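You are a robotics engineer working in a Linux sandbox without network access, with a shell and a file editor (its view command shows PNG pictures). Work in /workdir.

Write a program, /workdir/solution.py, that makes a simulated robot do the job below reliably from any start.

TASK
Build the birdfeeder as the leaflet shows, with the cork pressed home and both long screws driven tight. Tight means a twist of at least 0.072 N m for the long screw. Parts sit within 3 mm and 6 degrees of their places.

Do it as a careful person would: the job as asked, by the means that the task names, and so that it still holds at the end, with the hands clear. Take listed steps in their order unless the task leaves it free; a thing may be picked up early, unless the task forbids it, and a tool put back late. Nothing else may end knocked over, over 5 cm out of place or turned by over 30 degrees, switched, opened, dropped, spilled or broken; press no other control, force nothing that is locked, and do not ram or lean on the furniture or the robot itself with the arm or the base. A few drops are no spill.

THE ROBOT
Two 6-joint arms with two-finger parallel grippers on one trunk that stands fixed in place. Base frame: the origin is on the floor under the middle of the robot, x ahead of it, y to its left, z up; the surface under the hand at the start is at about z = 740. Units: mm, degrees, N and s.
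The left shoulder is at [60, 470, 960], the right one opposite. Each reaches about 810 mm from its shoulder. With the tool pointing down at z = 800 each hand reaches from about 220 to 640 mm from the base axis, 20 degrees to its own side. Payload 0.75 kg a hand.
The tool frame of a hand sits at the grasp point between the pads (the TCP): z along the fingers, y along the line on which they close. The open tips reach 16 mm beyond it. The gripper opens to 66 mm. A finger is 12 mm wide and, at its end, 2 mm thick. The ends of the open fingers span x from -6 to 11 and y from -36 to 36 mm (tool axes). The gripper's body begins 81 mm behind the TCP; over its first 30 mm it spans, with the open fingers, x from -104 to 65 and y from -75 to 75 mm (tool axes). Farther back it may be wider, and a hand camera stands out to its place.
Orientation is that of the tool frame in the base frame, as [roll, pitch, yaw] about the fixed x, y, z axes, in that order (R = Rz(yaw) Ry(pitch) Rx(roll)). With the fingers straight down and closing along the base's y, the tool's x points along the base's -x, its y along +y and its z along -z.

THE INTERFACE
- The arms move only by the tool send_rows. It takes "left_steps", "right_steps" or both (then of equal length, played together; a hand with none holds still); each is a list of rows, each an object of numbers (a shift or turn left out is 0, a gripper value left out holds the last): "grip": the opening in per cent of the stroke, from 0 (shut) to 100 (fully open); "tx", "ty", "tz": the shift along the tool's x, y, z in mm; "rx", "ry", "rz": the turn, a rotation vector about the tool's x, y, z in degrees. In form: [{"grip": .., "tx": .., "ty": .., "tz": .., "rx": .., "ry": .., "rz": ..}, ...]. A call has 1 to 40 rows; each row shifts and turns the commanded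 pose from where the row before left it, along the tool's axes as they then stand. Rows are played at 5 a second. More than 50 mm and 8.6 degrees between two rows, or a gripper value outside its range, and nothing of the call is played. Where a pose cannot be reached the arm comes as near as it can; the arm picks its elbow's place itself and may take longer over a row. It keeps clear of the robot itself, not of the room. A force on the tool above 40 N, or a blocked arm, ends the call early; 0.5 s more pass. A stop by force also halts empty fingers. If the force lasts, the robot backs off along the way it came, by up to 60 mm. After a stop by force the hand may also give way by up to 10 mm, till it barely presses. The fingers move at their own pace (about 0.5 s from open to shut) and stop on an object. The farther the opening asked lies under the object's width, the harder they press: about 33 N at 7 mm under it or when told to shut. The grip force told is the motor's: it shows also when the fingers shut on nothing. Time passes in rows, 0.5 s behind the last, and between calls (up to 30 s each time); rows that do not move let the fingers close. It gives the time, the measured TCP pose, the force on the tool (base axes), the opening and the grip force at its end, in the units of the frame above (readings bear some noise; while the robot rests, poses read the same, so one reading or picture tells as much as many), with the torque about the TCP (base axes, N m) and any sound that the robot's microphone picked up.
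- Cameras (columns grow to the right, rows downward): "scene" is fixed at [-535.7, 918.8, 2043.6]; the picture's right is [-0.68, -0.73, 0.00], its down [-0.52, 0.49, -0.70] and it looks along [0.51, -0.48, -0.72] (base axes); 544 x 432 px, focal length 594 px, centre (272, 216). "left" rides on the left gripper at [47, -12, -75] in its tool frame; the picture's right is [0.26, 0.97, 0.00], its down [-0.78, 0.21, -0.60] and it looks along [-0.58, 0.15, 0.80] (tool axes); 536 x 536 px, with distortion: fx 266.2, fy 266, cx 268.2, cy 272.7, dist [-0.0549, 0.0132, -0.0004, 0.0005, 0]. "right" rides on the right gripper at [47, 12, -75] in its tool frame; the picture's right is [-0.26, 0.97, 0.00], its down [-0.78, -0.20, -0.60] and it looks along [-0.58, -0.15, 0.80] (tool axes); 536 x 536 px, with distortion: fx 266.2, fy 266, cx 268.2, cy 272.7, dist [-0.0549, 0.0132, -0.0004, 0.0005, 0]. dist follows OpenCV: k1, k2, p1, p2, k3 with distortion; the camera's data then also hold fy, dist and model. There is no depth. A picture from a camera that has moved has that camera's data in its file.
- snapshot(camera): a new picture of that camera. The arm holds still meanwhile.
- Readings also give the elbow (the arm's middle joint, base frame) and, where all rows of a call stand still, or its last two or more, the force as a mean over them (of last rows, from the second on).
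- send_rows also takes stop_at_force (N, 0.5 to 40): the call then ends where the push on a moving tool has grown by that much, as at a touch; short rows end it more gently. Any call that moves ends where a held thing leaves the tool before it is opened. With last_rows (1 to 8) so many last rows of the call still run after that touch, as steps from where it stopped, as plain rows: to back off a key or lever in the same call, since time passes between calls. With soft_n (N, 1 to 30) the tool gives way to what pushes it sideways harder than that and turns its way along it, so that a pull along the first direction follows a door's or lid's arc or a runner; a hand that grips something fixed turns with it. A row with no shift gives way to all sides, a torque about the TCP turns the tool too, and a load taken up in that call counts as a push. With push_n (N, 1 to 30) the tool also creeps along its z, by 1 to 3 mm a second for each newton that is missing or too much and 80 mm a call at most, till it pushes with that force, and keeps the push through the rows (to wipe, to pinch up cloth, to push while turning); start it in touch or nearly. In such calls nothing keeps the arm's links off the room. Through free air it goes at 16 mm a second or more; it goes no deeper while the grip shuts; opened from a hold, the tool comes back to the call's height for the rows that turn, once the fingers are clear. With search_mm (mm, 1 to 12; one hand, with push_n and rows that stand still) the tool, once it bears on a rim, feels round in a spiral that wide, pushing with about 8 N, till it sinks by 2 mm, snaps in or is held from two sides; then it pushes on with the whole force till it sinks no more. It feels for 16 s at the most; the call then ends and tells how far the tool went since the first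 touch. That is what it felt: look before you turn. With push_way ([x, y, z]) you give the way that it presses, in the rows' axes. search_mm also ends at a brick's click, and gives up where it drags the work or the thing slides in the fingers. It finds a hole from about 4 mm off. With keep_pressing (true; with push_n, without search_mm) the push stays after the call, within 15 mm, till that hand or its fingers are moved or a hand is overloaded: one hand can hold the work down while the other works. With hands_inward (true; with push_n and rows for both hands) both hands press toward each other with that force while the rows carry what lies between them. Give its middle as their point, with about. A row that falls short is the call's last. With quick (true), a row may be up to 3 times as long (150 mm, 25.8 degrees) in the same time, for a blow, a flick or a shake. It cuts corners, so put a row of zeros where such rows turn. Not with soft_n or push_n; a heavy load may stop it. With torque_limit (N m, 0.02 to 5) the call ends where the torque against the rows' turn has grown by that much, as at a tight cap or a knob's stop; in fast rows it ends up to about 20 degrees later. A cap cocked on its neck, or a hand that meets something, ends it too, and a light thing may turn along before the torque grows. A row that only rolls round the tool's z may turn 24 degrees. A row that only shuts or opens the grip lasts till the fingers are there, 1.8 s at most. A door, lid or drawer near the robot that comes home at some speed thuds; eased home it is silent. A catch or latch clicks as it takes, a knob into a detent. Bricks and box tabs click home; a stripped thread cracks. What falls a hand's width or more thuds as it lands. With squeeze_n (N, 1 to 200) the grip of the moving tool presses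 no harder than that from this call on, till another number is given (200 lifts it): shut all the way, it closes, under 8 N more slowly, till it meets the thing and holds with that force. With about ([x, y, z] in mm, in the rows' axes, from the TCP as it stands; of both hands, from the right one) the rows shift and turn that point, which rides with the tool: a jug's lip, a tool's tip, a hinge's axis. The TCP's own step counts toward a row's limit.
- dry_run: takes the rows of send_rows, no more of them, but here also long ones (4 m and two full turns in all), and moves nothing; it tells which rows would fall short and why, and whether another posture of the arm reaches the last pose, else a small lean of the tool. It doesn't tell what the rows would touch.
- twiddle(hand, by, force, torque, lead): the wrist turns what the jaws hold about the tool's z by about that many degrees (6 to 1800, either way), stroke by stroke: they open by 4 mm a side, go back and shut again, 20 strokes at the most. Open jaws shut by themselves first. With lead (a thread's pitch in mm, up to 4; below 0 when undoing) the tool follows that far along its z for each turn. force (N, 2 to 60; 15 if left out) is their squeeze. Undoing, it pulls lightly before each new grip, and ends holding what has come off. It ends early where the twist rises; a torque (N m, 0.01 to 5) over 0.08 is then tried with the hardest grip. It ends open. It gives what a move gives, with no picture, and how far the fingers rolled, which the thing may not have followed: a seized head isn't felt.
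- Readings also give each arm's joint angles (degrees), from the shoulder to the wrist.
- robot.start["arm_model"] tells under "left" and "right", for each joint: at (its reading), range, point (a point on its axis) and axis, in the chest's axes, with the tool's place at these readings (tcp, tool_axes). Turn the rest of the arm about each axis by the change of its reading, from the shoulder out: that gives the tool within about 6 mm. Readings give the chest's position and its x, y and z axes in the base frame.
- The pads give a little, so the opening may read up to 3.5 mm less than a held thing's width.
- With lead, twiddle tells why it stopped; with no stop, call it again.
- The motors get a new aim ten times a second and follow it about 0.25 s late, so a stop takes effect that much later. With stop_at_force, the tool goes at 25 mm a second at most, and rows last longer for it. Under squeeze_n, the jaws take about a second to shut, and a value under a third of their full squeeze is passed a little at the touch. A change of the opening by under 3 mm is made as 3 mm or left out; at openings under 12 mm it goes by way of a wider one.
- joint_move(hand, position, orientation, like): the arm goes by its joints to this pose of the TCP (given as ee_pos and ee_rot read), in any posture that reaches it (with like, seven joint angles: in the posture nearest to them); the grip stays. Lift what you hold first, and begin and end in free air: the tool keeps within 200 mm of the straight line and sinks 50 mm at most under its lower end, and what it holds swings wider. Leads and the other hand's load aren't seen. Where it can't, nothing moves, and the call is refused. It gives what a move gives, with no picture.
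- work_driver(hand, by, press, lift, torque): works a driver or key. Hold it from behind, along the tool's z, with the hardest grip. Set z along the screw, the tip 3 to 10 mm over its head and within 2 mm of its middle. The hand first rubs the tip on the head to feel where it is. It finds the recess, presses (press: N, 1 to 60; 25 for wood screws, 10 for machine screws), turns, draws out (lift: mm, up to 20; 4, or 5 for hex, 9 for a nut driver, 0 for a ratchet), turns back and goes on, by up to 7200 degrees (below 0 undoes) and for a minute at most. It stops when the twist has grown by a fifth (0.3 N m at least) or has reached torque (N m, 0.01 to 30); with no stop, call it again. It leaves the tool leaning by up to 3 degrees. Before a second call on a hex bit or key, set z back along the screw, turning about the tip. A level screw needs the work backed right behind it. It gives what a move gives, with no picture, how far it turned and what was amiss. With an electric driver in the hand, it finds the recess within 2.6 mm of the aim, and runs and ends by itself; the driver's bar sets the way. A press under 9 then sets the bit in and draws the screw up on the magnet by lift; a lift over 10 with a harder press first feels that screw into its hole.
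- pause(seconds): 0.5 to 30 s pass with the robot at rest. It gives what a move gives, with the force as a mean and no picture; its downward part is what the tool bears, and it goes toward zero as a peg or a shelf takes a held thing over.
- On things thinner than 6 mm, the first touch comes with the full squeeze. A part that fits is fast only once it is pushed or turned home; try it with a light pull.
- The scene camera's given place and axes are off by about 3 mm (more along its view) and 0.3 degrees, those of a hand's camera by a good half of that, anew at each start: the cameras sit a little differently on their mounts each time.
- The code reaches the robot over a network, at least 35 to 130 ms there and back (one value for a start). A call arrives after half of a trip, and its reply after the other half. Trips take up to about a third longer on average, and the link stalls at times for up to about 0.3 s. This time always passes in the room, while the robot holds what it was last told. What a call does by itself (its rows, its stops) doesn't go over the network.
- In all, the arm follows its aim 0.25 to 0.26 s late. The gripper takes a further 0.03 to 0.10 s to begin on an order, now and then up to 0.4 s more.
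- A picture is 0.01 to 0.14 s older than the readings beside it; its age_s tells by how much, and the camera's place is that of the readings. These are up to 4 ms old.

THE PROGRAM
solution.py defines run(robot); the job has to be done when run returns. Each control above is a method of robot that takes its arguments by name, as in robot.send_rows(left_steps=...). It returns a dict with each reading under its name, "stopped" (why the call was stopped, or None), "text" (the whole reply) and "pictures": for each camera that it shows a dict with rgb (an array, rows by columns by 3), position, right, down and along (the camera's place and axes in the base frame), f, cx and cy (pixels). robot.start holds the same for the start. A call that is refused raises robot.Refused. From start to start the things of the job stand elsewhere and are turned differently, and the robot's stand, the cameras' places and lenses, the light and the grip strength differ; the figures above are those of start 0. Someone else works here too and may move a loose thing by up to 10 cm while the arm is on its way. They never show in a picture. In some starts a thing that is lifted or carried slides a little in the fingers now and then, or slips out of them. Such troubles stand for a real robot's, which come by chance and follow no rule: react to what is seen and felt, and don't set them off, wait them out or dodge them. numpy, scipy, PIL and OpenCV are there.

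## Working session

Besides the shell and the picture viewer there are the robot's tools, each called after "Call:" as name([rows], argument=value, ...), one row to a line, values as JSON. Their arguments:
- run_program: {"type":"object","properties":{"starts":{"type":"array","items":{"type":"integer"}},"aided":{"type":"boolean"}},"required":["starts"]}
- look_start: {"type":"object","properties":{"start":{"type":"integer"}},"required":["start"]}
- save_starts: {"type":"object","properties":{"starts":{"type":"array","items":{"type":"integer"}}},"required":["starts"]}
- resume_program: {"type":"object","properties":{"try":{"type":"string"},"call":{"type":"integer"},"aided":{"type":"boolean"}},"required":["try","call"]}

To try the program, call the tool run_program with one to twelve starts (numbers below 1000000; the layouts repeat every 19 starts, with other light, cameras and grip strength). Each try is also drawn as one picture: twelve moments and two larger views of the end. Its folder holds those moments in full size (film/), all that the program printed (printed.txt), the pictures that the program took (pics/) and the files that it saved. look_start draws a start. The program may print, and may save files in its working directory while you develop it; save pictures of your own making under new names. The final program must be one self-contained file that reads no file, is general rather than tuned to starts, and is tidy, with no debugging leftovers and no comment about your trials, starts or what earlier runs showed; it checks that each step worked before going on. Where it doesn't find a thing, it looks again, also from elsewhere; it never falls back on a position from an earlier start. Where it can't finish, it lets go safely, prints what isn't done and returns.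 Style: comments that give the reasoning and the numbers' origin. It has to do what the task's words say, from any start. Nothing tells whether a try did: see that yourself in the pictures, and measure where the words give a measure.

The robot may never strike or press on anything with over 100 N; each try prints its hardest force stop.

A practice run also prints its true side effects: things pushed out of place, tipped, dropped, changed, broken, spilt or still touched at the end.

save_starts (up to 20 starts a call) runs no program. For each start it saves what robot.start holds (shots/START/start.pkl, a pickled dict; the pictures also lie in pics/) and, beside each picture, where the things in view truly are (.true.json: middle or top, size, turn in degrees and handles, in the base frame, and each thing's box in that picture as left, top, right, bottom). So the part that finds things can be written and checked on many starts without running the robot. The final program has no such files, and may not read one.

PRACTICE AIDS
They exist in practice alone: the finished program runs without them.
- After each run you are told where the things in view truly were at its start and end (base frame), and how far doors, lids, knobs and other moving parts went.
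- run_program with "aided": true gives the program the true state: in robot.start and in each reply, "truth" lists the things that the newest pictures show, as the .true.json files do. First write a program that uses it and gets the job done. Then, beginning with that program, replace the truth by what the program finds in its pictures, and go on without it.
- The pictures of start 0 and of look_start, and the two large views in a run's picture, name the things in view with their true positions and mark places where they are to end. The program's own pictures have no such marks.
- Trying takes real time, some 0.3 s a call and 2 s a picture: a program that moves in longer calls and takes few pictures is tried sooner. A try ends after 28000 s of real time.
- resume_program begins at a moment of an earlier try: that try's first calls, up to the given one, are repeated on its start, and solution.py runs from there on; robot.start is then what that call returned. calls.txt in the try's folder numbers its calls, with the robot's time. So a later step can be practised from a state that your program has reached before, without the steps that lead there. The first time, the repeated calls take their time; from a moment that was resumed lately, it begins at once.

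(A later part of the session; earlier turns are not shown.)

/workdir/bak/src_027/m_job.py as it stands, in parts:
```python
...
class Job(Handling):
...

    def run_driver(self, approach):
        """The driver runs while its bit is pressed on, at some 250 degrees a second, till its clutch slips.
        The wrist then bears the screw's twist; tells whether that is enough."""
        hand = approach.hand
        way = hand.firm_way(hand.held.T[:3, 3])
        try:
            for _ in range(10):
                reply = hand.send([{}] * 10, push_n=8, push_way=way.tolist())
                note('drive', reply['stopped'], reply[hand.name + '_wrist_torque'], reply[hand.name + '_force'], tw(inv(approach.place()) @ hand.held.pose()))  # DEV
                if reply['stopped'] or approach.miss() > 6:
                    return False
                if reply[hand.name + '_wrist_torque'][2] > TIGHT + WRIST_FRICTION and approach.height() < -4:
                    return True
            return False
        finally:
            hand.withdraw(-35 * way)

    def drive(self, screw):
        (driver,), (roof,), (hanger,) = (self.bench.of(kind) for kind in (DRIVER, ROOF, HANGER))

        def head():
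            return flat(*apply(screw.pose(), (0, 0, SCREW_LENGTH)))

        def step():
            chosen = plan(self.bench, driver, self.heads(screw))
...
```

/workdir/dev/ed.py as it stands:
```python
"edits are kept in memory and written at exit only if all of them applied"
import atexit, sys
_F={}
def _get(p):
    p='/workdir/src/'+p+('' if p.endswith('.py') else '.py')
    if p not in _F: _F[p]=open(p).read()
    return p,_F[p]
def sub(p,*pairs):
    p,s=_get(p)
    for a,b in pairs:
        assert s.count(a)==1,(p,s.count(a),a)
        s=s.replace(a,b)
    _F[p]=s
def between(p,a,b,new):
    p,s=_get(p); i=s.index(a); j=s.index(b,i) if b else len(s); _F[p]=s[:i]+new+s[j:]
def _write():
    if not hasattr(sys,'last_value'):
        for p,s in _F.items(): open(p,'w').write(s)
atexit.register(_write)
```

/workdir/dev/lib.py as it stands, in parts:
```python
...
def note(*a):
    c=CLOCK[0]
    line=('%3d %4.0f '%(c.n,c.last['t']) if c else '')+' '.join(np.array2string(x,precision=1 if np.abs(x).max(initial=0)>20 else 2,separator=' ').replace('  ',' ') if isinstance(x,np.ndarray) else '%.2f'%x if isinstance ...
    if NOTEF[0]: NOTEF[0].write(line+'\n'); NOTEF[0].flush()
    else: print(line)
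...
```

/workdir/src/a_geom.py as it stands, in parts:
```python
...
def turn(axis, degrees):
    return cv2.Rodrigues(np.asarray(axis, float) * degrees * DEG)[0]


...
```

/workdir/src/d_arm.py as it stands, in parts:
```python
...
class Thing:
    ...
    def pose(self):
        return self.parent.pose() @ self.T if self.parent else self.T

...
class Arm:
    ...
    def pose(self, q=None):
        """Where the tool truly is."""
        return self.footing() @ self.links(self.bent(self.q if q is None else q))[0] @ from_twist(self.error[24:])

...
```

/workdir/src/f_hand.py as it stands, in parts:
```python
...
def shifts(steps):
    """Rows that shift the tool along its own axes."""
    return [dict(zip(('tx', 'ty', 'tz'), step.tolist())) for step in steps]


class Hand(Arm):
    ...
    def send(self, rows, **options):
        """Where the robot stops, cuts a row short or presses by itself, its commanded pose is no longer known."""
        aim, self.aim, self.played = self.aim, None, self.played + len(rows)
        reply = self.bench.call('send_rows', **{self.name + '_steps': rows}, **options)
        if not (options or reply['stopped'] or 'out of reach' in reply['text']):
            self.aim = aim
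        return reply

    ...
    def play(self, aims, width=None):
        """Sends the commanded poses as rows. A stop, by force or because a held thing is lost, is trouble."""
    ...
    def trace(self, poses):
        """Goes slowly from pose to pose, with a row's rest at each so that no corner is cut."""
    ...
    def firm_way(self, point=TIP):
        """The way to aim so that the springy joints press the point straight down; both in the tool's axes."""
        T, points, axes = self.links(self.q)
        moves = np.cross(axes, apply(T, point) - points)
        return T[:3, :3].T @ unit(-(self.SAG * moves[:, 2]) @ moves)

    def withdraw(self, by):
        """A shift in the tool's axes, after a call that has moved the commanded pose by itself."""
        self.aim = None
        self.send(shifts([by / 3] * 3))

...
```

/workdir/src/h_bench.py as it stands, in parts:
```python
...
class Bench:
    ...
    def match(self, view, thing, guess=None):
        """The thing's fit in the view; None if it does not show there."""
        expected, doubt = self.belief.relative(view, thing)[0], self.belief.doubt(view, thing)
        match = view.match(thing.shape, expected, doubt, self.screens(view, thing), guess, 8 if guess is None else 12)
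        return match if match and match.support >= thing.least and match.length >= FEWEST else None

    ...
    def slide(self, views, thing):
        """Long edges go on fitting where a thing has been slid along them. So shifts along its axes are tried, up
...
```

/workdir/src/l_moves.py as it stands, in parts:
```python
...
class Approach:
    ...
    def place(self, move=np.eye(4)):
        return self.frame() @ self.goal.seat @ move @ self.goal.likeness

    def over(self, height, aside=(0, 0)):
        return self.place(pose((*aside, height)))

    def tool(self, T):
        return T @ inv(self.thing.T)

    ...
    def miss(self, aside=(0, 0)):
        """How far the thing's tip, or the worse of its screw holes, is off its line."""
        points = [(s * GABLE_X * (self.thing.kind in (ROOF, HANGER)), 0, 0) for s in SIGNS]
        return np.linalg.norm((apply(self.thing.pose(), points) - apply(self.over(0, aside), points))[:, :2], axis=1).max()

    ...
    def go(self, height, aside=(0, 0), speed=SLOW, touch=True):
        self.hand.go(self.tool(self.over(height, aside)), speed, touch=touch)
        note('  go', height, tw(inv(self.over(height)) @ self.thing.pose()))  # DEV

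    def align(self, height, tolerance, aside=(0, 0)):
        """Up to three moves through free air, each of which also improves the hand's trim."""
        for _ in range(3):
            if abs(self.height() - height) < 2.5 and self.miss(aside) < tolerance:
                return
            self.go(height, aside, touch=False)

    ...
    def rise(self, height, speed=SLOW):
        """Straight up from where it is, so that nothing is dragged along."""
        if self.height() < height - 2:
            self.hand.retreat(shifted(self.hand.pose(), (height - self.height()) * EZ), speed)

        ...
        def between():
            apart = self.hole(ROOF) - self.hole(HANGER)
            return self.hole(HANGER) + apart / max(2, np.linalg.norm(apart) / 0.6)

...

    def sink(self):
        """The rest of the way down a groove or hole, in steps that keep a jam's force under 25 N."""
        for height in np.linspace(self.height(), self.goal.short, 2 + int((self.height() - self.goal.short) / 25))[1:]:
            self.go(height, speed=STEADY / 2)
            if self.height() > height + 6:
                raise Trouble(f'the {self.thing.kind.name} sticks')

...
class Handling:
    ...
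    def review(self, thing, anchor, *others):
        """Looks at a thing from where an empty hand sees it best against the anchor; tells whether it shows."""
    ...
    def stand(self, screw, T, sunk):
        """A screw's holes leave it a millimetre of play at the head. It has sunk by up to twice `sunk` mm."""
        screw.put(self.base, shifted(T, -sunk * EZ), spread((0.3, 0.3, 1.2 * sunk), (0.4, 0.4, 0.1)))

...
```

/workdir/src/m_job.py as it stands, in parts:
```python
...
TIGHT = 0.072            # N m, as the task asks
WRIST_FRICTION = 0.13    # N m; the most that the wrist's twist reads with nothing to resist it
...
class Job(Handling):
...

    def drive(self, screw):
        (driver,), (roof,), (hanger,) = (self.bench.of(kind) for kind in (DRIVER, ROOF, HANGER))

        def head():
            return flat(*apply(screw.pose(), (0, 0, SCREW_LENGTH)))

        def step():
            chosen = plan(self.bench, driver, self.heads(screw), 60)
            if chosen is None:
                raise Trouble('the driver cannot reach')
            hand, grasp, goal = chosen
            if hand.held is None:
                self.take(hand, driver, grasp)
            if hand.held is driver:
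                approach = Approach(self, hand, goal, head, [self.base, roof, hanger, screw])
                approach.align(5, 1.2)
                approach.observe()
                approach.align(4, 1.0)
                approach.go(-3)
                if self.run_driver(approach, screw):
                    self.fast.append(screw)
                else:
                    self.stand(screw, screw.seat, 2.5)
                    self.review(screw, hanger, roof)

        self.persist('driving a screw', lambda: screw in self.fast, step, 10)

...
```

Call:
resume_program(try="043_start130", call=530, aided=true)

```text
start 130: the program ran to its end; ended at 1351 s after 48 calls; force stops 0; side effects: feeder tools power is still touched; picture: runs/048_start130/film.png
truly, at the start (base frame, mm): feeder base middle [508.0, 32.0, 754.0], turned -96.0 degrees; seed wedge middle [324.0, -26.0, 756.0], turned -58.0 degrees; feeder gable middle [566.0, 476.0, 790.0], turned -120.0 degrees; clear pane middle [510.0, 265.0, 782.0], turned -90.0 degrees; feeder perch middle [295.0, 291.0, 746.0], turned -96.0 degrees; feeder gable middle [382.0, 471.0, 790.0], turned -89.0 degrees; clear pane middle [570.0, 265.0, 782.0], turned -90.0 degrees; feeder perch middle [431.0, 274.0, 746.0], turned -95.0 degrees; green feeder roof middle [346.0, -261.0, 761.0], turned -94.0 degrees; feeder hanger middle [649.0, -198.0, 771.0], turned -115.0 degrees; filler cork middle [493.0, -221.0, 752.0], turned -66.0 degrees; long screw middle [580.0, -160.0, 812.0], turned -90.0 degrees; long screw middle [580.0, -210.0, 812.0], turned -90.0 degrees; electric cross screwdriver middle [579.0, -332.0, 899.0], turned -90.0 degrees; way bar (green end pushed in: it drives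 in; red: o middle [574.0, -332.0, 848.0], slid to 5.0 (shut -5.0, open 5.0); electric cross screwdriver shaft middle [580.0, -332.0, 795.0], turned to 0.0 degrees (shut 0.0, open 360.0)
truly, at the end (base frame, mm): feeder base middle [347.0, -160.0, 754.0], turned -90.0 degrees; seed wedge middle [346.0, -160.0, 772.0], turned -90.0 degrees; feeder gable middle [346.0, -85.0, 806.0], turned -90.0 degrees; feeder perch middle [252.0, -160.0, 756.0], turned -90.0 degrees; feeder gable middle [347.0, -235.0, 806.0], turned 90.0 degrees; clear pane middle [311.0, -160.0, 812.0], turned -90.0 degrees; feeder perch middle [441.0, -159.0, 756.0], turned -90.0 degrees; green feeder roof middle [346.0, -160.0, 853.0], turned -90.0 degrees; feeder hanger middle [347.0, -160.0, 905.0], turned -89.0 degrees; filler cork middle [346.0, -160.0, 874.0], turned -34.0 degrees; long screw middle [345.0, -84.0, 822.0], turned -102.0 degrees; long screw middle [347.0, -235.0, 815.0], turned -45.0 degrees; electric cross screwdriver middle [343.0, -88.0, 1038.0], turned -151.0 degrees; way bar (green end pushed in: it drives in; red: o middle [341.0, -83.0, 987.0], slid to 5.0 (shut -5.0, open 5.0); electric cross screwdriver shaft middle [344.0, -86.0, 934.0], turned to -41715.4 degrees (shut 0.0, open 360.0); cross screwdriver middle [580.0, -416.0, 841.0], turned -90.0 degrees
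truly, parts that move: way bar (green end pushed in: it drives in; red: o slides from -5 (shut) to 5 (open) mm: 5 at the start, 5 to 5 on the way, 5 at the end; electric cross screwdriver shaft turns from 0 (shut) to 360 (open) degrees: 0 at the start, -41715.4 to 0 on the way, -41715.4 at the end
push 0 [ 0.2 -1.4 -2.4] [ 6.  8. 10.] [345.0, -85.0, 822.0] 1 [347.0, -160.0] 
  u [-1.  -1.4 -0.5] [-5. -7. -7.] [346.0, -85.0, 822.0] 2 [347.0, -160.0] 
  q [-0.3  1.9 -2.4] [11. 14.  4.] [346.0, -83.0, 822.0] 1 [347.0, -160.0] 
  q [-1.  -1.2 -2.4] [ 6. 10.  1.] [346.0, -85.0, 822.0] 2 [347.0, -160.0] 
  q [ 2.2 -1.8 -2.2] [-2. -3. -6.] [347.0, -85.0, 822.0] 1 [347.0, -160.0] 
  q [ 2.3  1.3 -2.2] [-5. -8. -8.] [347.0, -84.0, 822.0] 0 [347.0, -160.0] 
  c [ 0.4  0.3 -2.1] [ 0.  0. -4.] [346.0, -85.0, 822.0] 2 [347.0, -160.0] 
push 1 [ 0.5  1.  -2.4] [ 6.  8. 10.] [345.0, -84.0, 822.0] 1 [347.0, -160.0] 
push 1 [ 0.4  0.4 -2.2] [6. 8. 9.] [345.0, -84.0, 822.0] 1 [347.0, -160.0] 
  u [-0.1 -1.3 -2.1] [-5. -4. -7.] [345.0, -85.0, 822.0] 1 [347.0, -160.0] 
  q [-0.7 -1.4 -2.4] [5. 8. 1.] [346.0, -85.0, 822.0] 2 [347.0, -160.0] 
  q [ 2.5 -1.6 -2.2] [-2. -2. -5.] [348.0, -85.0, 822.0] 1 [347.0, -160.0] 
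  q [ 1.9  2.  -2.1] [-0. -2. -4.] [347.0, -83.0, 822.0] 1 [347.0, -160.0] 
  q [-1.   0.2 -1.9] [ -7. -10.  -9.] [346.0, -84.0, 822.0] 2 [347.0, -160.0] 
  c [-0.5 -0.2 -2.3] [ 0.  0. -3.] [346.0, -85.0, 822.0] 2 [347.0, -160.0] 
push 2 [ 0.4  0.7 -2.5] [7. 8. 9.] [345.0, -84.0, 822.0] 1 [347.0, -160.0] 
push 2 [-0.1  0.4 -2.3] [4. 8. 8.] [345.0, -84.0, 822.0] 1 [347.0, -160.0] 
  u [ 0.3 -0.5 -1.5] [ 0. -1. -3.] [345.0, -85.0, 822.0] 1 [347.0, -160.0] 
  q [ 3.  -1.4 -2.4] [-2. -4. -5.] [346.0, -85.0, 822.0] 2 [347.0, -160.0] 
  q [ 0.9  2.1 -2.2] [-2. -2. -4.] [345.0, -84.0, 822.0] 0 [347.0, -160.0] 
  q [-0.5  1.4 -2.4] [ 9. 12.  3.] [345.0, -84.0, 822.0] 1 [347.0, -160.0] 
  q [-0.6 -1.3 -2.4] [5. 7. 2.] [345.0, -85.0, 822.0] 2 [347.0, -160.0] 
  c [-0.2  0.6 -2.2] [ 3.  4. -0.] [346.0, -84.0, 822.0] 1 [347.0, -160.0] 
push 3 [ 0.7  1.7 -2.2] [ 6. 10.  9.] [345.0, -84.0, 822.0] 0 [347.0, -160.0] 
push 3 [-0.   0.8 -2.4] [ 6.  8. 10.] [345.0, -84.0, 822.0] 1 [347.0, -160.0] 
  u [-0.3 -0.6 -2.4] [-3. -5. -6.] [345.0, -85.0, 822.0] 1 [347.0, -160.0] 
  q [ 1.7  2.  -2.3] [-0.  0. -4.] [346.0, -83.0, 822.0] 0 [347.0, -160.0] 
  q [-1.   1.5 -2.2] [ 4.  5. -1.] [346.0, -84.0, 822.0] 2 [347.0, -160.0] 
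  q [-0.5 -1.  -2.2] [ 4.  5. -1.] [346.0, -85.0, 822.0] 2 [347.0, -160.0] 
  q [ 2.7 -0.4 -2.2] [ 0.  1. -3.] [348.0, -85.0, 822.0] 1 [347.0, -160.0] 
  c [-0.4  0.1 -2.2] [ 3.  4. -2.] [346.0, -85.0, 822.0] 2 [347.0, -160.0] 
push 4 [-0.1  0.3 -2.4] [ 7. 10. 10.] [345.0, -85.0, 822.0] 1 [347.0, -160.0] 
stopped by cfg
calls 578 sim 1351 real 227 cpu 4 MB 119
```

Call:
resume_program(try="043_start134", call=478, aided=true)

```text
start 134: the program ran to its end; ended at 1233 s after 50 calls; force stops 0; side effects: feeder tools power is still touched; picture: runs/049_start134/film.png
truly, at the start (base frame, mm): feeder base middle [467.0, 62.0, 754.0], turned 90.0 degrees; seed wedge middle [246.0, 108.0, 756.0], turned -82.0 degrees; feeder gable middle [495.0, 433.0, 790.0], turned -121.0 degrees; clear pane middle [460.0, 265.0, 782.0], turned -90.0 degrees; feeder perch middle [261.0, 302.0, 746.0], turned -89.0 degrees; feeder gable middle [364.0, 489.0, 790.0], turned -107.0 degrees; clear pane middle [520.0, 265.0, 782.0], turned -90.0 degrees; feeder perch middle [390.0, 337.0, 746.0], turned -88.0 degrees; green feeder roof middle [312.0, -206.0, 761.0], turned -90.0 degrees; feeder hanger middle [444.0, -233.0, 771.0], turned -96.0 degrees; filler cork middle [489.0, -102.0, 752.0], turned 147.0 degrees; long screw middle [530.0, -160.0, 812.0], turned -90.0 degrees; long screw middle [530.0, -210.0, 812.0], turned -90.0 degrees; electric cross screwdriver middle [529.0, -333.0, 899.0], turned -90.0 degrees; way bar (green end pushed in: it drives in; red: o middle [524.0, -333.0, 848.0], slid to 5.0 (shut -5.0, open 5.0)
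truly, at the end (base frame, mm): feeder base middle [343.0, -154.0, 754.0], turned 91.0 degrees; seed wedge middle [342.0, -154.0, 772.0], turned 91.0 degrees; feeder gable middle [342.0, -79.0, 806.0], turned -89.0 degrees; feeder perch middle [248.0, -155.0, 756.0], turned -89.0 degrees; feeder gable middle [344.0, -229.0, 806.0], turned 91.0 degrees; clear pane middle [307.0, -154.0, 812.0], turned -89.0 degrees; feeder perch middle [437.0, -152.0, 756.0], turned -89.0 degrees; green feeder roof middle [343.0, -153.0, 853.0], turned -89.0 degrees; feeder hanger middle [344.0, -154.0, 905.0], turned -89.0 degrees; filler cork middle [343.0, -153.0, 874.0], turned -154.0 degrees; long screw middle [343.0, -78.0, 822.0], turned 173.0 degrees; electric cross screwdriver middle [342.0, -82.0, 1038.0], turned -151.0 degrees; way bar (green end pushed in: it drives in; red: o middle [340.0, -77.0, 987.0], slid to 5.0 (shut -5.0, open 5.0); electric cross screwdriver shaft middle [344.0, -80.0, 934.0], turned to -8231.6 degrees (shut 0.0, open 360.0); cross screwdriver middle [530.0, -416.0, 841.0], turned -90.0 degrees
truly, parts that move: way bar (green end pushed in: it drives in; red: o slides from -5 (shut) to 5 (open) mm: 5 at the start, 5 to 5 on the way, 5 at the end; electric cross screwdriver shaft turns from 0 (shut) to 360 (open) degrees: -2295.7 at the start, -8231.6 to -2295.7 on the way, -8231.6 at the end
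1.   0.2 -1.6] [ 6.  8. 10.] [342.0, -78.0, 822.0] 1 [343.0, -154.0] 
  u [ 0.2  0.1 -1.6] [6. 7. 0.] [342.0, -78.0, 822.0] 1 [343.0, -154.0] 
  q [-1.   0.5 -1.4] [-0.  0. -4.] [341.0, -78.0, 822.0] 1 [343.0, -154.0] 
  q [-1.5 -1.7 -1.4] [-2. -2. -7.] [342.0, -79.0, 822.0] 2 [343.0, -154.0] 
  q [ 1.4 -1.7 -1.7] [-5. -6. -6.] [344.0, -79.0, 822.0] 1 [343.0, -154.0] 
  q [ 1.1  0.9 -1.5] [-6. -7. -8.] [343.0, -78.0, 822.0] 0 [343.0, -154.0] 
  c [ 1.   0.6 -1.7] [ 4.  6. -1.] [343.0, -78.0, 822.0] 0 [343.0, -154.0] 
push 1 [ 0.9  0.3 -1.6] [7. 8. 9.] [342.0, -78.0, 822.0] 1 [343.0, -154.0] 
push 1 [ 0.8 -0.4 -1.8] [ 6.  9. 11.] [342.0, -78.0, 822.0] 1 [343.0, -154.0] 
  u [-1.   0.2  0.1] [ 0.  0. -2.] [342.0, -78.0, 822.0] 1 [343.0, -154.0] 
  q [-1.  -1.5 -1.6] [10. 13.  4.] [342.0, -79.0, 822.0] 2 [343.0, -154.0] 
  q [ 1.7 -1.6 -1.5] [ 1.  2. -2.] [344.0, -79.0, 822.0] 1 [343.0, -154.0] 
  q [ 1.8  1.4 -1.4] [ 2.  3. -1.] [344.0, -78.0, 822.0] 0 [343.0, -154.0] 
  q [-1.4  0.4 -1.5] [-4. -5. -7.] [342.0, -78.0, 822.0] 1 [343.0, -154.0] 
  c [-0.7 -0.4 -1.6] [-1. -1. -3.] [343.0, -79.0, 822.0] 1 [343.0, -154.0] 
push 2 [ 0.6  1.1 -1.5] [ 6. 10.  9.] [342.0, -78.0, 822.0] 1 [343.0, -154.0] 
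push 2 [ 0.9  0.8 -1.6] [ 6.  9. 10.] [342.0, -78.0, 822.0] 1 [343.0, -154.0] 
  u [-1.1 -2.4  1.3] [ -9. -12.  -9.] [341.0, -79.0, 822.0] 1 [343.0, -154.0] 
  q [ 2.2 -1.8 -1.6] [ 2.  1. -3.] [343.0, -79.0, 822.0] 2 [343.0, -154.0] 
  q [ 2.4  1.9 -1.5] [ 3.  2. -2.] [342.0, -78.0, 822.0] 2 [343.0, -154.0] 
  q [-1.3 -0.  -1.5] [-2. -4. -7.] [342.0, -78.0, 822.0] 1 [343.0, -154.0] 
  q [-1.  -1.5 -1. ] [ 3.  5. -3.] [342.0, -79.0, 822.0] 2 [343.0, -154.0] 
  c [-0.8 -1.  -1.5] [-3. -4. -6.] [342.0, -79.0, 822.0] 1 [343.0, -154.0] 
push 3 [ 0.7  0.  -1.7] [ 7. 10. 10.] [342.0, -78.0, 822.0] 1 [343.0, -154.0] 
push 3 [ 0.8 -0.  -1.7] [ 5.  7. 10.] [342.0, -78.0, 822.0] 1 [343.0, -154.0] 
  u [-1.1 -0.7 -1.5] [-7. -6. -8.] [341.0, -79.0, 822.0] 1 [343.0, -154.0] 
  q [ 1.6  2.1 -1.6] [ 4.  3. -1.] [342.0, -77.0, 822.0] 1 [343.0, -154.0] 
  q [-1.4  1.6 -1.7] [ 2.  1. -4.] [342.0, -78.0, 822.0] 1 [343.0, -154.0] 
  q [-0.  -1.4 -1.7] [ 9. 14.  4.] [343.0, -79.0, 822.0] 1 [343.0, -154.0] 
  q [ 1.8 -0.8 -1.5] [ 2.  1. -2.] [344.0, -79.0, 822.0] 1 [343.0, -154.0] 
  c [ 1.7 -0.  -1.7] [ 0. -0. -3.] [343.0, -79.0, 822.0] 1 [343.0, -154.0] 
push 4 [ 2.4  0.  -1.7] [ 7.  9. 10.] [343.0, -78.0, 822.0] 2 [343.0, -154.0] 
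stopped by cfg
calls 528 sim 1233 real 272 cpu 4 MB 121
```

```bash
cd /workdir
cat > tmp/v.py <<'EOF'
VAR=[float(v) for v in open('/workdir/tmp/var.txt').read().split()]
def run_driver(self, approach, screw):
    hand = approach.hand
    def rep(tag):
        reply=self.bench.robot.last
        tr=[t for t in reply.get('truth',[]) if t['name']=='long screw']
        t=min(tr,key=lambda t:np.linalg.norm(np.array(t['centre'][:2])-screw.pose()[:2,3])) if tr else {}
        print(tag,np.round((hand.held.pose()-self.base.pose()@screw.seat)[:3,3]-(0,0,132),1),t.get('centre'),t.get('tilt'),reply.get('heard') or '')
    try:
        self.stand(screw,screw.seat,0)
        approach.rise(4)
        for k in VAR[3:]:
            side=(turn(EZ,k)@EX)[:2]
            approach.go(4,11*side,touch=False); approach.go(-VAR[0],11*side); rep('down %d'%k)
            approach.go(-VAR[0],VAR[1]*side,speed=VAR[2]); rep('  in')
            approach.go(-VAR[0],10*side); approach.go(4,10*side); rep('  up')
        approach.align(4,1.0); approach.go(-3); rep('set')
        way = hand.firm_way(hand.held.T[:3, 3])
        for _ in range(2):
            hand.send([{}]*10, push_n=8, push_way=way.tolist()); rep('push')
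    finally:
        import harness; raise harness.Stop
Job.run_driver=run_driver
EOF
echo "6 3.5 1 45 225 135 315" > tmp/var.txt
```

```text
(no output)
```

Call:
resume_program(try="043_start130", call=530, aided=true)

```text
start 130: the program ran to its end; ended at 1351 s after 40 calls; force stops 0; side effects: feeder tools power is still touched; picture: runs/050_start130/film.png
truly, at the start (base frame, mm): feeder base middle [508.0, 32.0, 754.0], turned -96.0 degrees; seed wedge middle [324.0, -26.0, 756.0], turned -58.0 degrees; feeder gable middle [566.0, 476.0, 790.0], turned -120.0 degrees; clear pane middle [510.0, 265.0, 782.0], turned -90.0 degrees; feeder perch middle [295.0, 291.0, 746.0], turned -96.0 degrees; feeder gable middle [382.0, 471.0, 790.0], turned -89.0 degrees; clear pane middle [570.0, 265.0, 782.0], turned -90.0 degrees; feeder perch middle [431.0, 274.0, 746.0], turned -95.0 degrees; green feeder roof middle [346.0, -261.0, 761.0], turned -94.0 degrees; feeder hanger middle [649.0, -198.0, 771.0], turned -115.0 degrees; filler cork middle [493.0, -221.0, 752.0], turned -66.0 degrees; long screw middle [580.0, -160.0, 812.0], turned -90.0 degrees; long screw middle [580.0, -210.0, 812.0], turned -90.0 degrees; electric cross screwdriver middle [579.0, -332.0, 899.0], turned -90.0 degrees; way bar (green end pushed in: it drives in; red: o middle [574.0, -332.0, 848.0], slid to 5.0 (shut -5.0, open 5.0); electric cross screwdriver shaft middle [580.0, -332.0, 795.0], turned to 0.0 degrees (shut 0.0, open 360.0)
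truly, at the end (base frame, mm): feeder base middle [347.0, -160.0, 754.0], turned -90.0 degrees; seed wedge middle [346.0, -159.0, 772.0], turned -90.0 degrees; feeder gable middle [346.0, -85.0, 806.0], turned -90.0 degrees; feeder perch middle [252.0, -160.0, 756.0], turned -90.0 degrees; feeder gable middle [347.0, -235.0, 806.0], turned 90.0 degrees; clear pane middle [311.0, -160.0, 812.0], turned -90.0 degrees; feeder perch middle [441.0, -158.0, 756.0], turned -90.0 degrees; green feeder roof middle [347.0, -159.0, 853.0], turned -90.0 degrees; feeder hanger middle [347.0, -160.0, 905.0], turned -90.0 degrees; filler cork middle [347.0, -159.0, 874.0], turned -34.0 degrees; long screw middle [346.0, -85.0, 817.0], turned 33.0 degrees; long screw middle [347.0, -235.0, 815.0], turned -48.0 degrees; electric cross screwdriver middle [343.0, -88.0, 1033.0], turned -151.0 degrees; way bar (green end pushed in: it drives in; red: o middle [342.0, -82.0, 983.0], slid to 5.0 (shut -5.0, open 5.0); electric cross screwdriver shaft middle [345.0, -86.0, 929.0], turned to -36540.2 degrees (shut 0.0, open 360.0); cross screwdriver middle [580.0, -416.0, 841.0], turned -90.0 degrees
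truly, parts that move: way bar (green end pushed in: it drives in; red: o slides from -5 (shut) to 5 (open) mm: 5 at the start, 5 to 5 on the way, 5 at the end; electric cross screwdriver shaft turns from 0 (shut) to 360 (open) degrees: 0 at the start, -36540.2 to 0 on the way, -36540.2 at the end
resumed 043_start130/ck530.pk
down 45 [ 7.2  4.6 -6.6] [345.0, -85.0, 822.0] 1 
  in [ 4.4  4.1 -5.6] [346.0, -85.0, 822.0] 2 
  up [5.8 5.4 2.6] [346.0, -85.0, 822.0] 2 
down 225 [-8.4 -7.9 -6.7] [346.0, -85.0, 822.0] 2 
  in [-2.  -2.2 -7.6] [346.0, -85.0, 820.0] 2 
  up [-7.3 -5.4  3.7] [346.0, -85.0, 820.0] 2 
down 135 [-9.3  6.2 -5.9] [346.0, -85.0, 820.0] 2 
  in [-5.   2.1 -6.1] [346.0, -85.0, 820.0] 2 
  up [-6.5  6.7  3.1] [346.0, -85.0, 820.0] 2 
down 315 [ 8.1 -7.  -5.1] [346.0, -85.0, 820.0] 2 
  in [ 2.6 -4.6 -6.7] [346.0, -85.0, 820.0] 0 
  up [ 7.7 -7.3  3.8] [346.0, -85.0, 820.0] 0 
set [ 1.2  0.5 -1.9] [346.0, -85.0, 820.0] 0 
push [ 0.4  2.3 -5.5] [346.0, -85.0, 819.0] 0 
push [ 0.6  2.3 -7.1] [346.0, -85.0, 817.0] 0 
stopped by cfg
calls 570 sim 1351 real 136 cpu 3 MB 120
```

Call:
resume_program(try="043_start134", call=478, aided=true)

```text
start 134: the program ran to its end; ended at 1232 s after 41 calls; force stops 0; side effects: feeder tools power is still touched; picture: runs/051_start134/film.png
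truly, at the start (base frame, mm): feeder base middle [467.0, 62.0, 754.0], turned 90.0 degrees; seed wedge middle [246.0, 108.0, 756.0], turned -82.0 degrees; feeder gable middle [495.0, 433.0, 790.0], turned -121.0 degrees; clear pane middle [460.0, 265.0, 782.0], turned -90.0 degrees; feeder perch middle [261.0, 302.0, 746.0], turned -89.0 degrees; feeder gable middle [364.0, 489.0, 790.0], turned -107.0 degrees; clear pane middle [520.0, 265.0, 782.0], turned -90.0 degrees; feeder perch middle [390.0, 337.0, 746.0], turned -88.0 degrees; green feeder roof middle [312.0, -206.0, 761.0], turned -90.0 degrees; feeder hanger middle [444.0, -233.0, 771.0], turned -96.0 degrees; filler cork middle [489.0, -102.0, 752.0], turned 147.0 degrees; long screw middle [530.0, -160.0, 812.0], turned -90.0 degrees; long screw middle [530.0, -210.0, 812.0], turned -90.0 degrees; electric cross screwdriver middle [529.0, -333.0, 899.0], turned -90.0 degrees; way bar (green end pushed in: it drives in; red: o middle [524.0, -333.0, 848.0], slid to 5.0 (shut -5.0, open 5.0)
truly, at the end (base frame, mm): feeder base middle [343.0, -154.0, 754.0], turned 91.0 degrees; seed wedge middle [342.0, -154.0, 772.0], turned 91.0 degrees; feeder gable middle [342.0, -79.0, 806.0], turned -89.0 degrees; feeder perch middle [248.0, -154.0, 756.0], turned -89.0 degrees; feeder gable middle [344.0, -229.0, 806.0], turned 91.0 degrees; clear pane middle [307.0, -154.0, 812.0], turned -89.0 degrees; feeder perch middle [437.0, -152.0, 756.0], turned -89.0 degrees; green feeder roof middle [343.0, -153.0, 853.0], turned -89.0 degrees; feeder hanger middle [344.0, -154.0, 905.0], turned -89.0 degrees; filler cork middle [343.0, -153.0, 874.0], turned -154.0 degrees; long screw middle [342.0, -79.0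, 817.0], turned -6.0 degrees; electric cross screwdriver middle [339.0, -82.0, 1034.0], turned -151.0 degrees; way bar (green end pushed in: it drives in; red: o middle [338.0, -77.0, 984.0], slid to 5.0 (shut -5.0, open 5.0); electric cross screwdriver shaft middle [341.0, -80.0, 930.0], turned to -3392.0 degrees (shut 0.0, open 360.0); cross screwdriver middle [530.0, -416.0, 841.0], turned -90.0 degrees
truly, parts that move: way bar (green end pushed in: it drives in; red: o slides from -5 (shut) to 5 (open) mm: 5 at the start, 5 to 5 on the way, 5 at the end; electric cross screwdriver shaft turns from 0 (shut) to 360 (open) degrees: -2295.7 at the start, -3392 to -2295.7 on the way, -3392 at the end
resumed 043_start134/ck478.pk
down 45 [ 8.8  7.5 -7. ] [343.0, -79.0, 822.0] 2 
  in [ 2.4  5.4 -6.7] [342.0, -79.0, 822.0] 1 
  up [7.6 8.4 5.2] [342.0, -79.0, 822.0] 1 
down 225 [-6.8 -8.2 -5.9] [342.0, -79.0, 822.0] 1 
  in [-4.4 -3.6 -7.4] [343.0, -78.0, 822.0] 2 
  up [-5.8 -6.9  3.1] [343.0, -79.0, 822.0] 2 
down 135 [-8.9  6.5 -7.5] [343.0, -79.0, 822.0] 2 
  in [-5.3  0.7 -8.3] [343.0, -79.0, 822.0] 2 
  up [-7.1  8.1  4.1] [343.0, -79.0, 822.0] 2 
down 315 [ 7.2 -7.9 -5.1] [343.0, -79.0, 822.0] 2 
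  in [ 4.  -2.3 -7.2] [342.0, -79.0, 820.0] 2 
  up [ 7.6 -7.7  2.7] [342.0, -79.0, 820.0] 0 
set [ 1.6  0.4 -1.2] [342.0, -79.0, 820.0] 0 
push [-2.  -0.4 -2.7] [342.0, -79.0, 819.0] 0 
push [-0.7  1.8 -5.4] [342.0, -79.0, 817.0] 0 
stopped by cfg
calls 519 sim 1232 real 149 cpu 3 MB 121
```

```bash
cd /workdir; cat > tmp/e.py <<'EOF'
exec(open('dev/ed.py').read())
between('m_job.py',"    def run_driver(self, approach, screw):","    def drive(self, screw):",'''    def run_driver(self, approach):
        """The driver runs while its bit is pressed on, and sinks by 1.8 mm a call, till its clutch slips with
        a click. The wrist then bears the screw's twist. Tells whether that is enough with the screw down, and
        how deep the bit went. Where it stops sinking it is led round once, in case it has missed the recess."""
        hand, depth, stalls, twisted = approach.hand, -math.inf, 0, False
        way = hand.firm_way(hand.held.T[:3, 3])
        circle = np.diff([np.zeros(3)] + [turn(EZ, 25 * k) @ EX * 3.2 for k in range(15)] + [np.zeros(3)] * 2, axis=0)
        try:
            for _ in range(14):
                reply = hand.send(shifts(circle) if stalls else [{}] * 10, push_n=8, push_way=way.tolist())
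                before, depth = depth, FLOOR + SCREW_LENGTH - (hand.held.pose() - self.base.pose())[2, 3]
                note('drive', stalls, reply['stopped'], reply[hand.name + '_wrist_torque'], reply[hand.name + '_force'], depth, tw(inv(approach.place()) @ hand.held.pose()))  # DEV
                confirmed = twisted or 'click' in (reply.get('heard') or '')
                twisted = reply[hand.name + '_wrist_torque'][2] > TIGHT + WRIST_FRICTION and depth > THREAD / 2
                stalls = stalls + 1 if depth < before + 0.7 and not twisted else 0
                if reply['stopped'] or approach.miss() > 8 or stalls > 1:
                    break
                if twisted and confirmed:
                    return True, depth
            return False, depth
        finally:
            hand.withdraw(-35 * way)

''')
sub('m_job.py',("""                if self.run_driver(approach, screw):
                    self.fast.append(screw)
                else:
                    self.stand(screw, screw.seat, 2.5)
                    self.review(screw, hanger, roof)
""","""                tight, depth = self.run_driver(approach)
                if tight:
                    self.fast.append(screw)
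                    return
                self.stand(screw, screw.seat, 2.5 if depth > THREAD / 2 else 1.0)
                if depth < THREAD / 2:
                    approach.jog()
                self.review(screw, hanger, roof)
"""))
sub('l_moves.py',("""    def sink(self):
""","""    def jog(self):
        \"\"\"A screw that stands beside its pilot hole only spins, and under the bit its tip cannot slide. So the bit
        nudges the head from the side, from all four corners. That levers the tip across till it drops in.
        Bit and head touch 7.5 mm apart; the head has 1.5 mm of play.\"\"\"
        self.rise(5)
        for angle in (45, 225, 135, 315):
            side = (turn(EZ, angle) @ EX)[:2]
            self.go(5, 11 * side, touch=False)
            self.go(-5, 11 * side)
            self.go(-5, 3.5 * side, SLOW / 3)
            self.hand.trace([self.tool(self.over(height, 10 * side)) for height in (-5, 5)])

    def sink(self):
"""))
EOF
python tmp/e.py
cat > tmp/cfg.json <<'EOF'
{"troubles":5,"resume":["043_start130/ck530.pk","043_start134/ck478.pk"]}
EOF
cp -r src bak/src_052 2>/dev/null
```

```text
(no output)
```

Call:
resume_program(try="043_start130", call=530, aided=true)

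```text
start 130: the program ran to its end; ended at 1429 s after 71 calls; force stops 0; side effects: none; picture: runs/052_start130/film.png
truly, at the start (base frame, mm): feeder base middle [508.0, 32.0, 754.0], turned -96.0 degrees; seed wedge middle [324.0, -26.0, 756.0], turned -58.0 degrees; feeder gable middle [566.0, 476.0, 790.0], turned -120.0 degrees; clear pane middle [510.0, 265.0, 782.0], turned -90.0 degrees; feeder perch middle [295.0, 291.0, 746.0], turned -96.0 degrees; feeder gable middle [382.0, 471.0, 790.0], turned -89.0 degrees; clear pane middle [570.0, 265.0, 782.0], turned -90.0 degrees; feeder perch middle [431.0, 274.0, 746.0], turned -95.0 degrees; green feeder roof middle [346.0, -261.0, 761.0], turned -94.0 degrees; feeder hanger middle [649.0, -198.0, 771.0], turned -115.0 degrees; filler cork middle [493.0, -221.0, 752.0], turned -66.0 degrees; long screw middle [580.0, -160.0, 812.0], turned -90.0 degrees; long screw middle [580.0, -210.0, 812.0], turned -90.0 degrees; electric cross screwdriver middle [579.0, -332.0, 899.0], turned -90.0 degrees; way bar (green end pushed in: it drives in; red: o middle [574.0, -332.0, 848.0], slid to 5.0 (shut -5.0, open 5.0); electric cross screwdriver shaft middle [580.0, -332.0, 795.0], turned to 0.0 degrees (shut 0.0, open 360.0)
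truly, at the end (base frame, mm): feeder base middle [343.0, -164.0, 754.0], turned -91.0 degrees; seed wedge middle [343.0, -163.0, 772.0], turned -91.0 degrees; feeder gable middle [344.0, -88.0, 806.0], turned -91.0 degrees; feeder perch middle [249.0, -162.0, 756.0], turned -91.0 degrees; feeder gable middle [342.0, -238.0, 806.0], turned 89.0 degrees; clear pane middle [308.0, -163.0, 812.0], turned -91.0 degrees; feeder perch middle [437.0, -164.0, 756.0], turned -91.0 degrees; green feeder roof middle [343.0, -163.0, 853.0], turned -91.0 degrees; feeder hanger middle [343.0, -163.0, 905.0], turned -91.0 degrees; filler cork middle [343.0, -163.0, 874.0], turned -35.0 degrees; long screw middle [344.0, -89.0, 815.0], turned 47.0 degrees; long screw middle [342.0, -239.0, 815.0], turned -49.0 degrees; cross screwdriver middle [580.0, -416.0, 841.0], turned -90.0 degrees; electric cross screwdriver middle [582.0, -332.0, 899.0], turned -91.0 degrees; electric cross screwdriver shaft middle [580.0, -333.0, 795.0], turned to -40544.4 degrees (shut 0.0, open 360.0)
truly, parts that move: way bar (green end pushed in: it drives in; red: o slides from -5 (shut) to 5 (open) mm: 5 at the start, 5 to 5 on the way, 5 at the end; electric cross screwdriver shaft turns from 0 (shut) to 360 (open) degrees: 0 at the start, -40544.4 to 0 on the way, -40544.4 at the end
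resumed 043_start130/ck530.pk
The birdfeeder is built.
calls 601 sim 1428 real 236 cpu 8 MB 122
```

Call:
resume_program(try="043_start134", call=478, aided=true)

```text
start 134: the program ran to its end; ended at 1320 s after 74 calls; force stops 0; side effects: none; picture: runs/053_start134/film.png
truly, at the start (base frame, mm): feeder base middle [467.0, 62.0, 754.0], turned 90.0 degrees; seed wedge middle [246.0, 108.0, 756.0], turned -82.0 degrees; feeder gable middle [495.0, 433.0, 790.0], turned -121.0 degrees; clear pane middle [460.0, 265.0, 782.0], turned -90.0 degrees; feeder perch middle [261.0, 302.0, 746.0], turned -89.0 degrees; feeder gable middle [364.0, 489.0, 790.0], turned -107.0 degrees; clear pane middle [520.0, 265.0, 782.0], turned -90.0 degrees; feeder perch middle [390.0, 337.0, 746.0], turned -88.0 degrees; green feeder roof middle [312.0, -206.0, 761.0], turned -90.0 degrees; feeder hanger middle [444.0, -233.0, 771.0], turned -96.0 degrees; filler cork middle [489.0, -102.0, 752.0], turned 147.0 degrees; long screw middle [530.0, -160.0, 812.0], turned -90.0 degrees; long screw middle [530.0, -210.0, 812.0], turned -90.0 degrees; electric cross screwdriver middle [529.0, -333.0, 899.0], turned -90.0 degrees; way bar (green end pushed in: it drives in; red: o middle [524.0, -333.0, 848.0], slid to 5.0 (shut -5.0, open 5.0)
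truly, at the end (base frame, mm): feeder base middle [341.0, -153.0, 754.0], turned 90.0 degrees; feeder gable middle [341.0, -78.0, 806.0], turned -90.0 degrees; feeder perch middle [247.0, -152.0, 756.0], turned -90.0 degrees; feeder gable middle [340.0, -228.0, 806.0], turned 90.0 degrees; feeder perch middle [435.0, -153.0, 756.0], turned -90.0 degrees; green feeder roof middle [341.0, -152.0, 853.0], turned -91.0 degrees; feeder hanger middle [342.0, -153.0, 905.0], turned -91.0 degrees; filler cork middle [341.0, -152.0, 874.0], turned -155.0 degrees; long screw middle [341.0, -78.0, 815.0], turned -79.0 degrees; long screw middle [340.0, -228.0, 815.0], turned -130.0 degrees; cross screwdriver middle [530.0, -416.0, 841.0], turned -90.0 degrees; electric cross screwdriver middle [529.0, -331.0, 899.0], turned -91.0 degrees; way bar (green end pushed in: it drives in; red: o middle [524.0, -331.0, 848.0], slid to 5.0 (shut -5.0, open 5.0); electric cross screwdriver shaft middle [530.0, -332.0, 795.0], turned to -7561.1 degrees (shut 0.0, open 360.0)
truly, parts that move: way bar (green end pushed in: it drives in; red: o slides from -5 (shut) to 5 (open) mm: 5 at the start, 5 to 5 on the way, 5 at the end; electric cross screwdriver shaft turns from 0 (shut) to 360 (open) degrees: -2295.7 at the start, -7561.1 to -2295.7 on the way, -7561.1 at the end
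resumed 043_start134/ck478.pk
The birdfeeder is built.
calls 552 sim 1320 real 257 cpu 8 MB 121
```

```bash
cd /workdir; cat > dev/dr.sh <<'EOF'
for d in "$@"; do echo -n "$d"; grep "===== driving\| drive " runs/$d/notes.txt | awk '{ if ($3=="=====") printf " | "$1": "; else { match($0,/\] [0-9.-]+ \[/); printf $4"/"substr($0,RSTART+2,RLENGTH-4)" "} }'; echo; done
EOF
bash dev/dr.sh 052_start130 053_start134
```

```text
052_start130 | 532: 0/2.17 0/2.16 1/2.24  | 564: 0/5.23 0/6.93 0/8.33 0/9.23 
053_start134 | 481: 0/1.70 0/1.46 1/1.80  | 516: 0/4.66 0/6.32 0/8.10 0/8.63 
```

```bash
cd /workdir; echo '{"troubles":8}' > tmp/cfg.json
```

```text
(no output)
```

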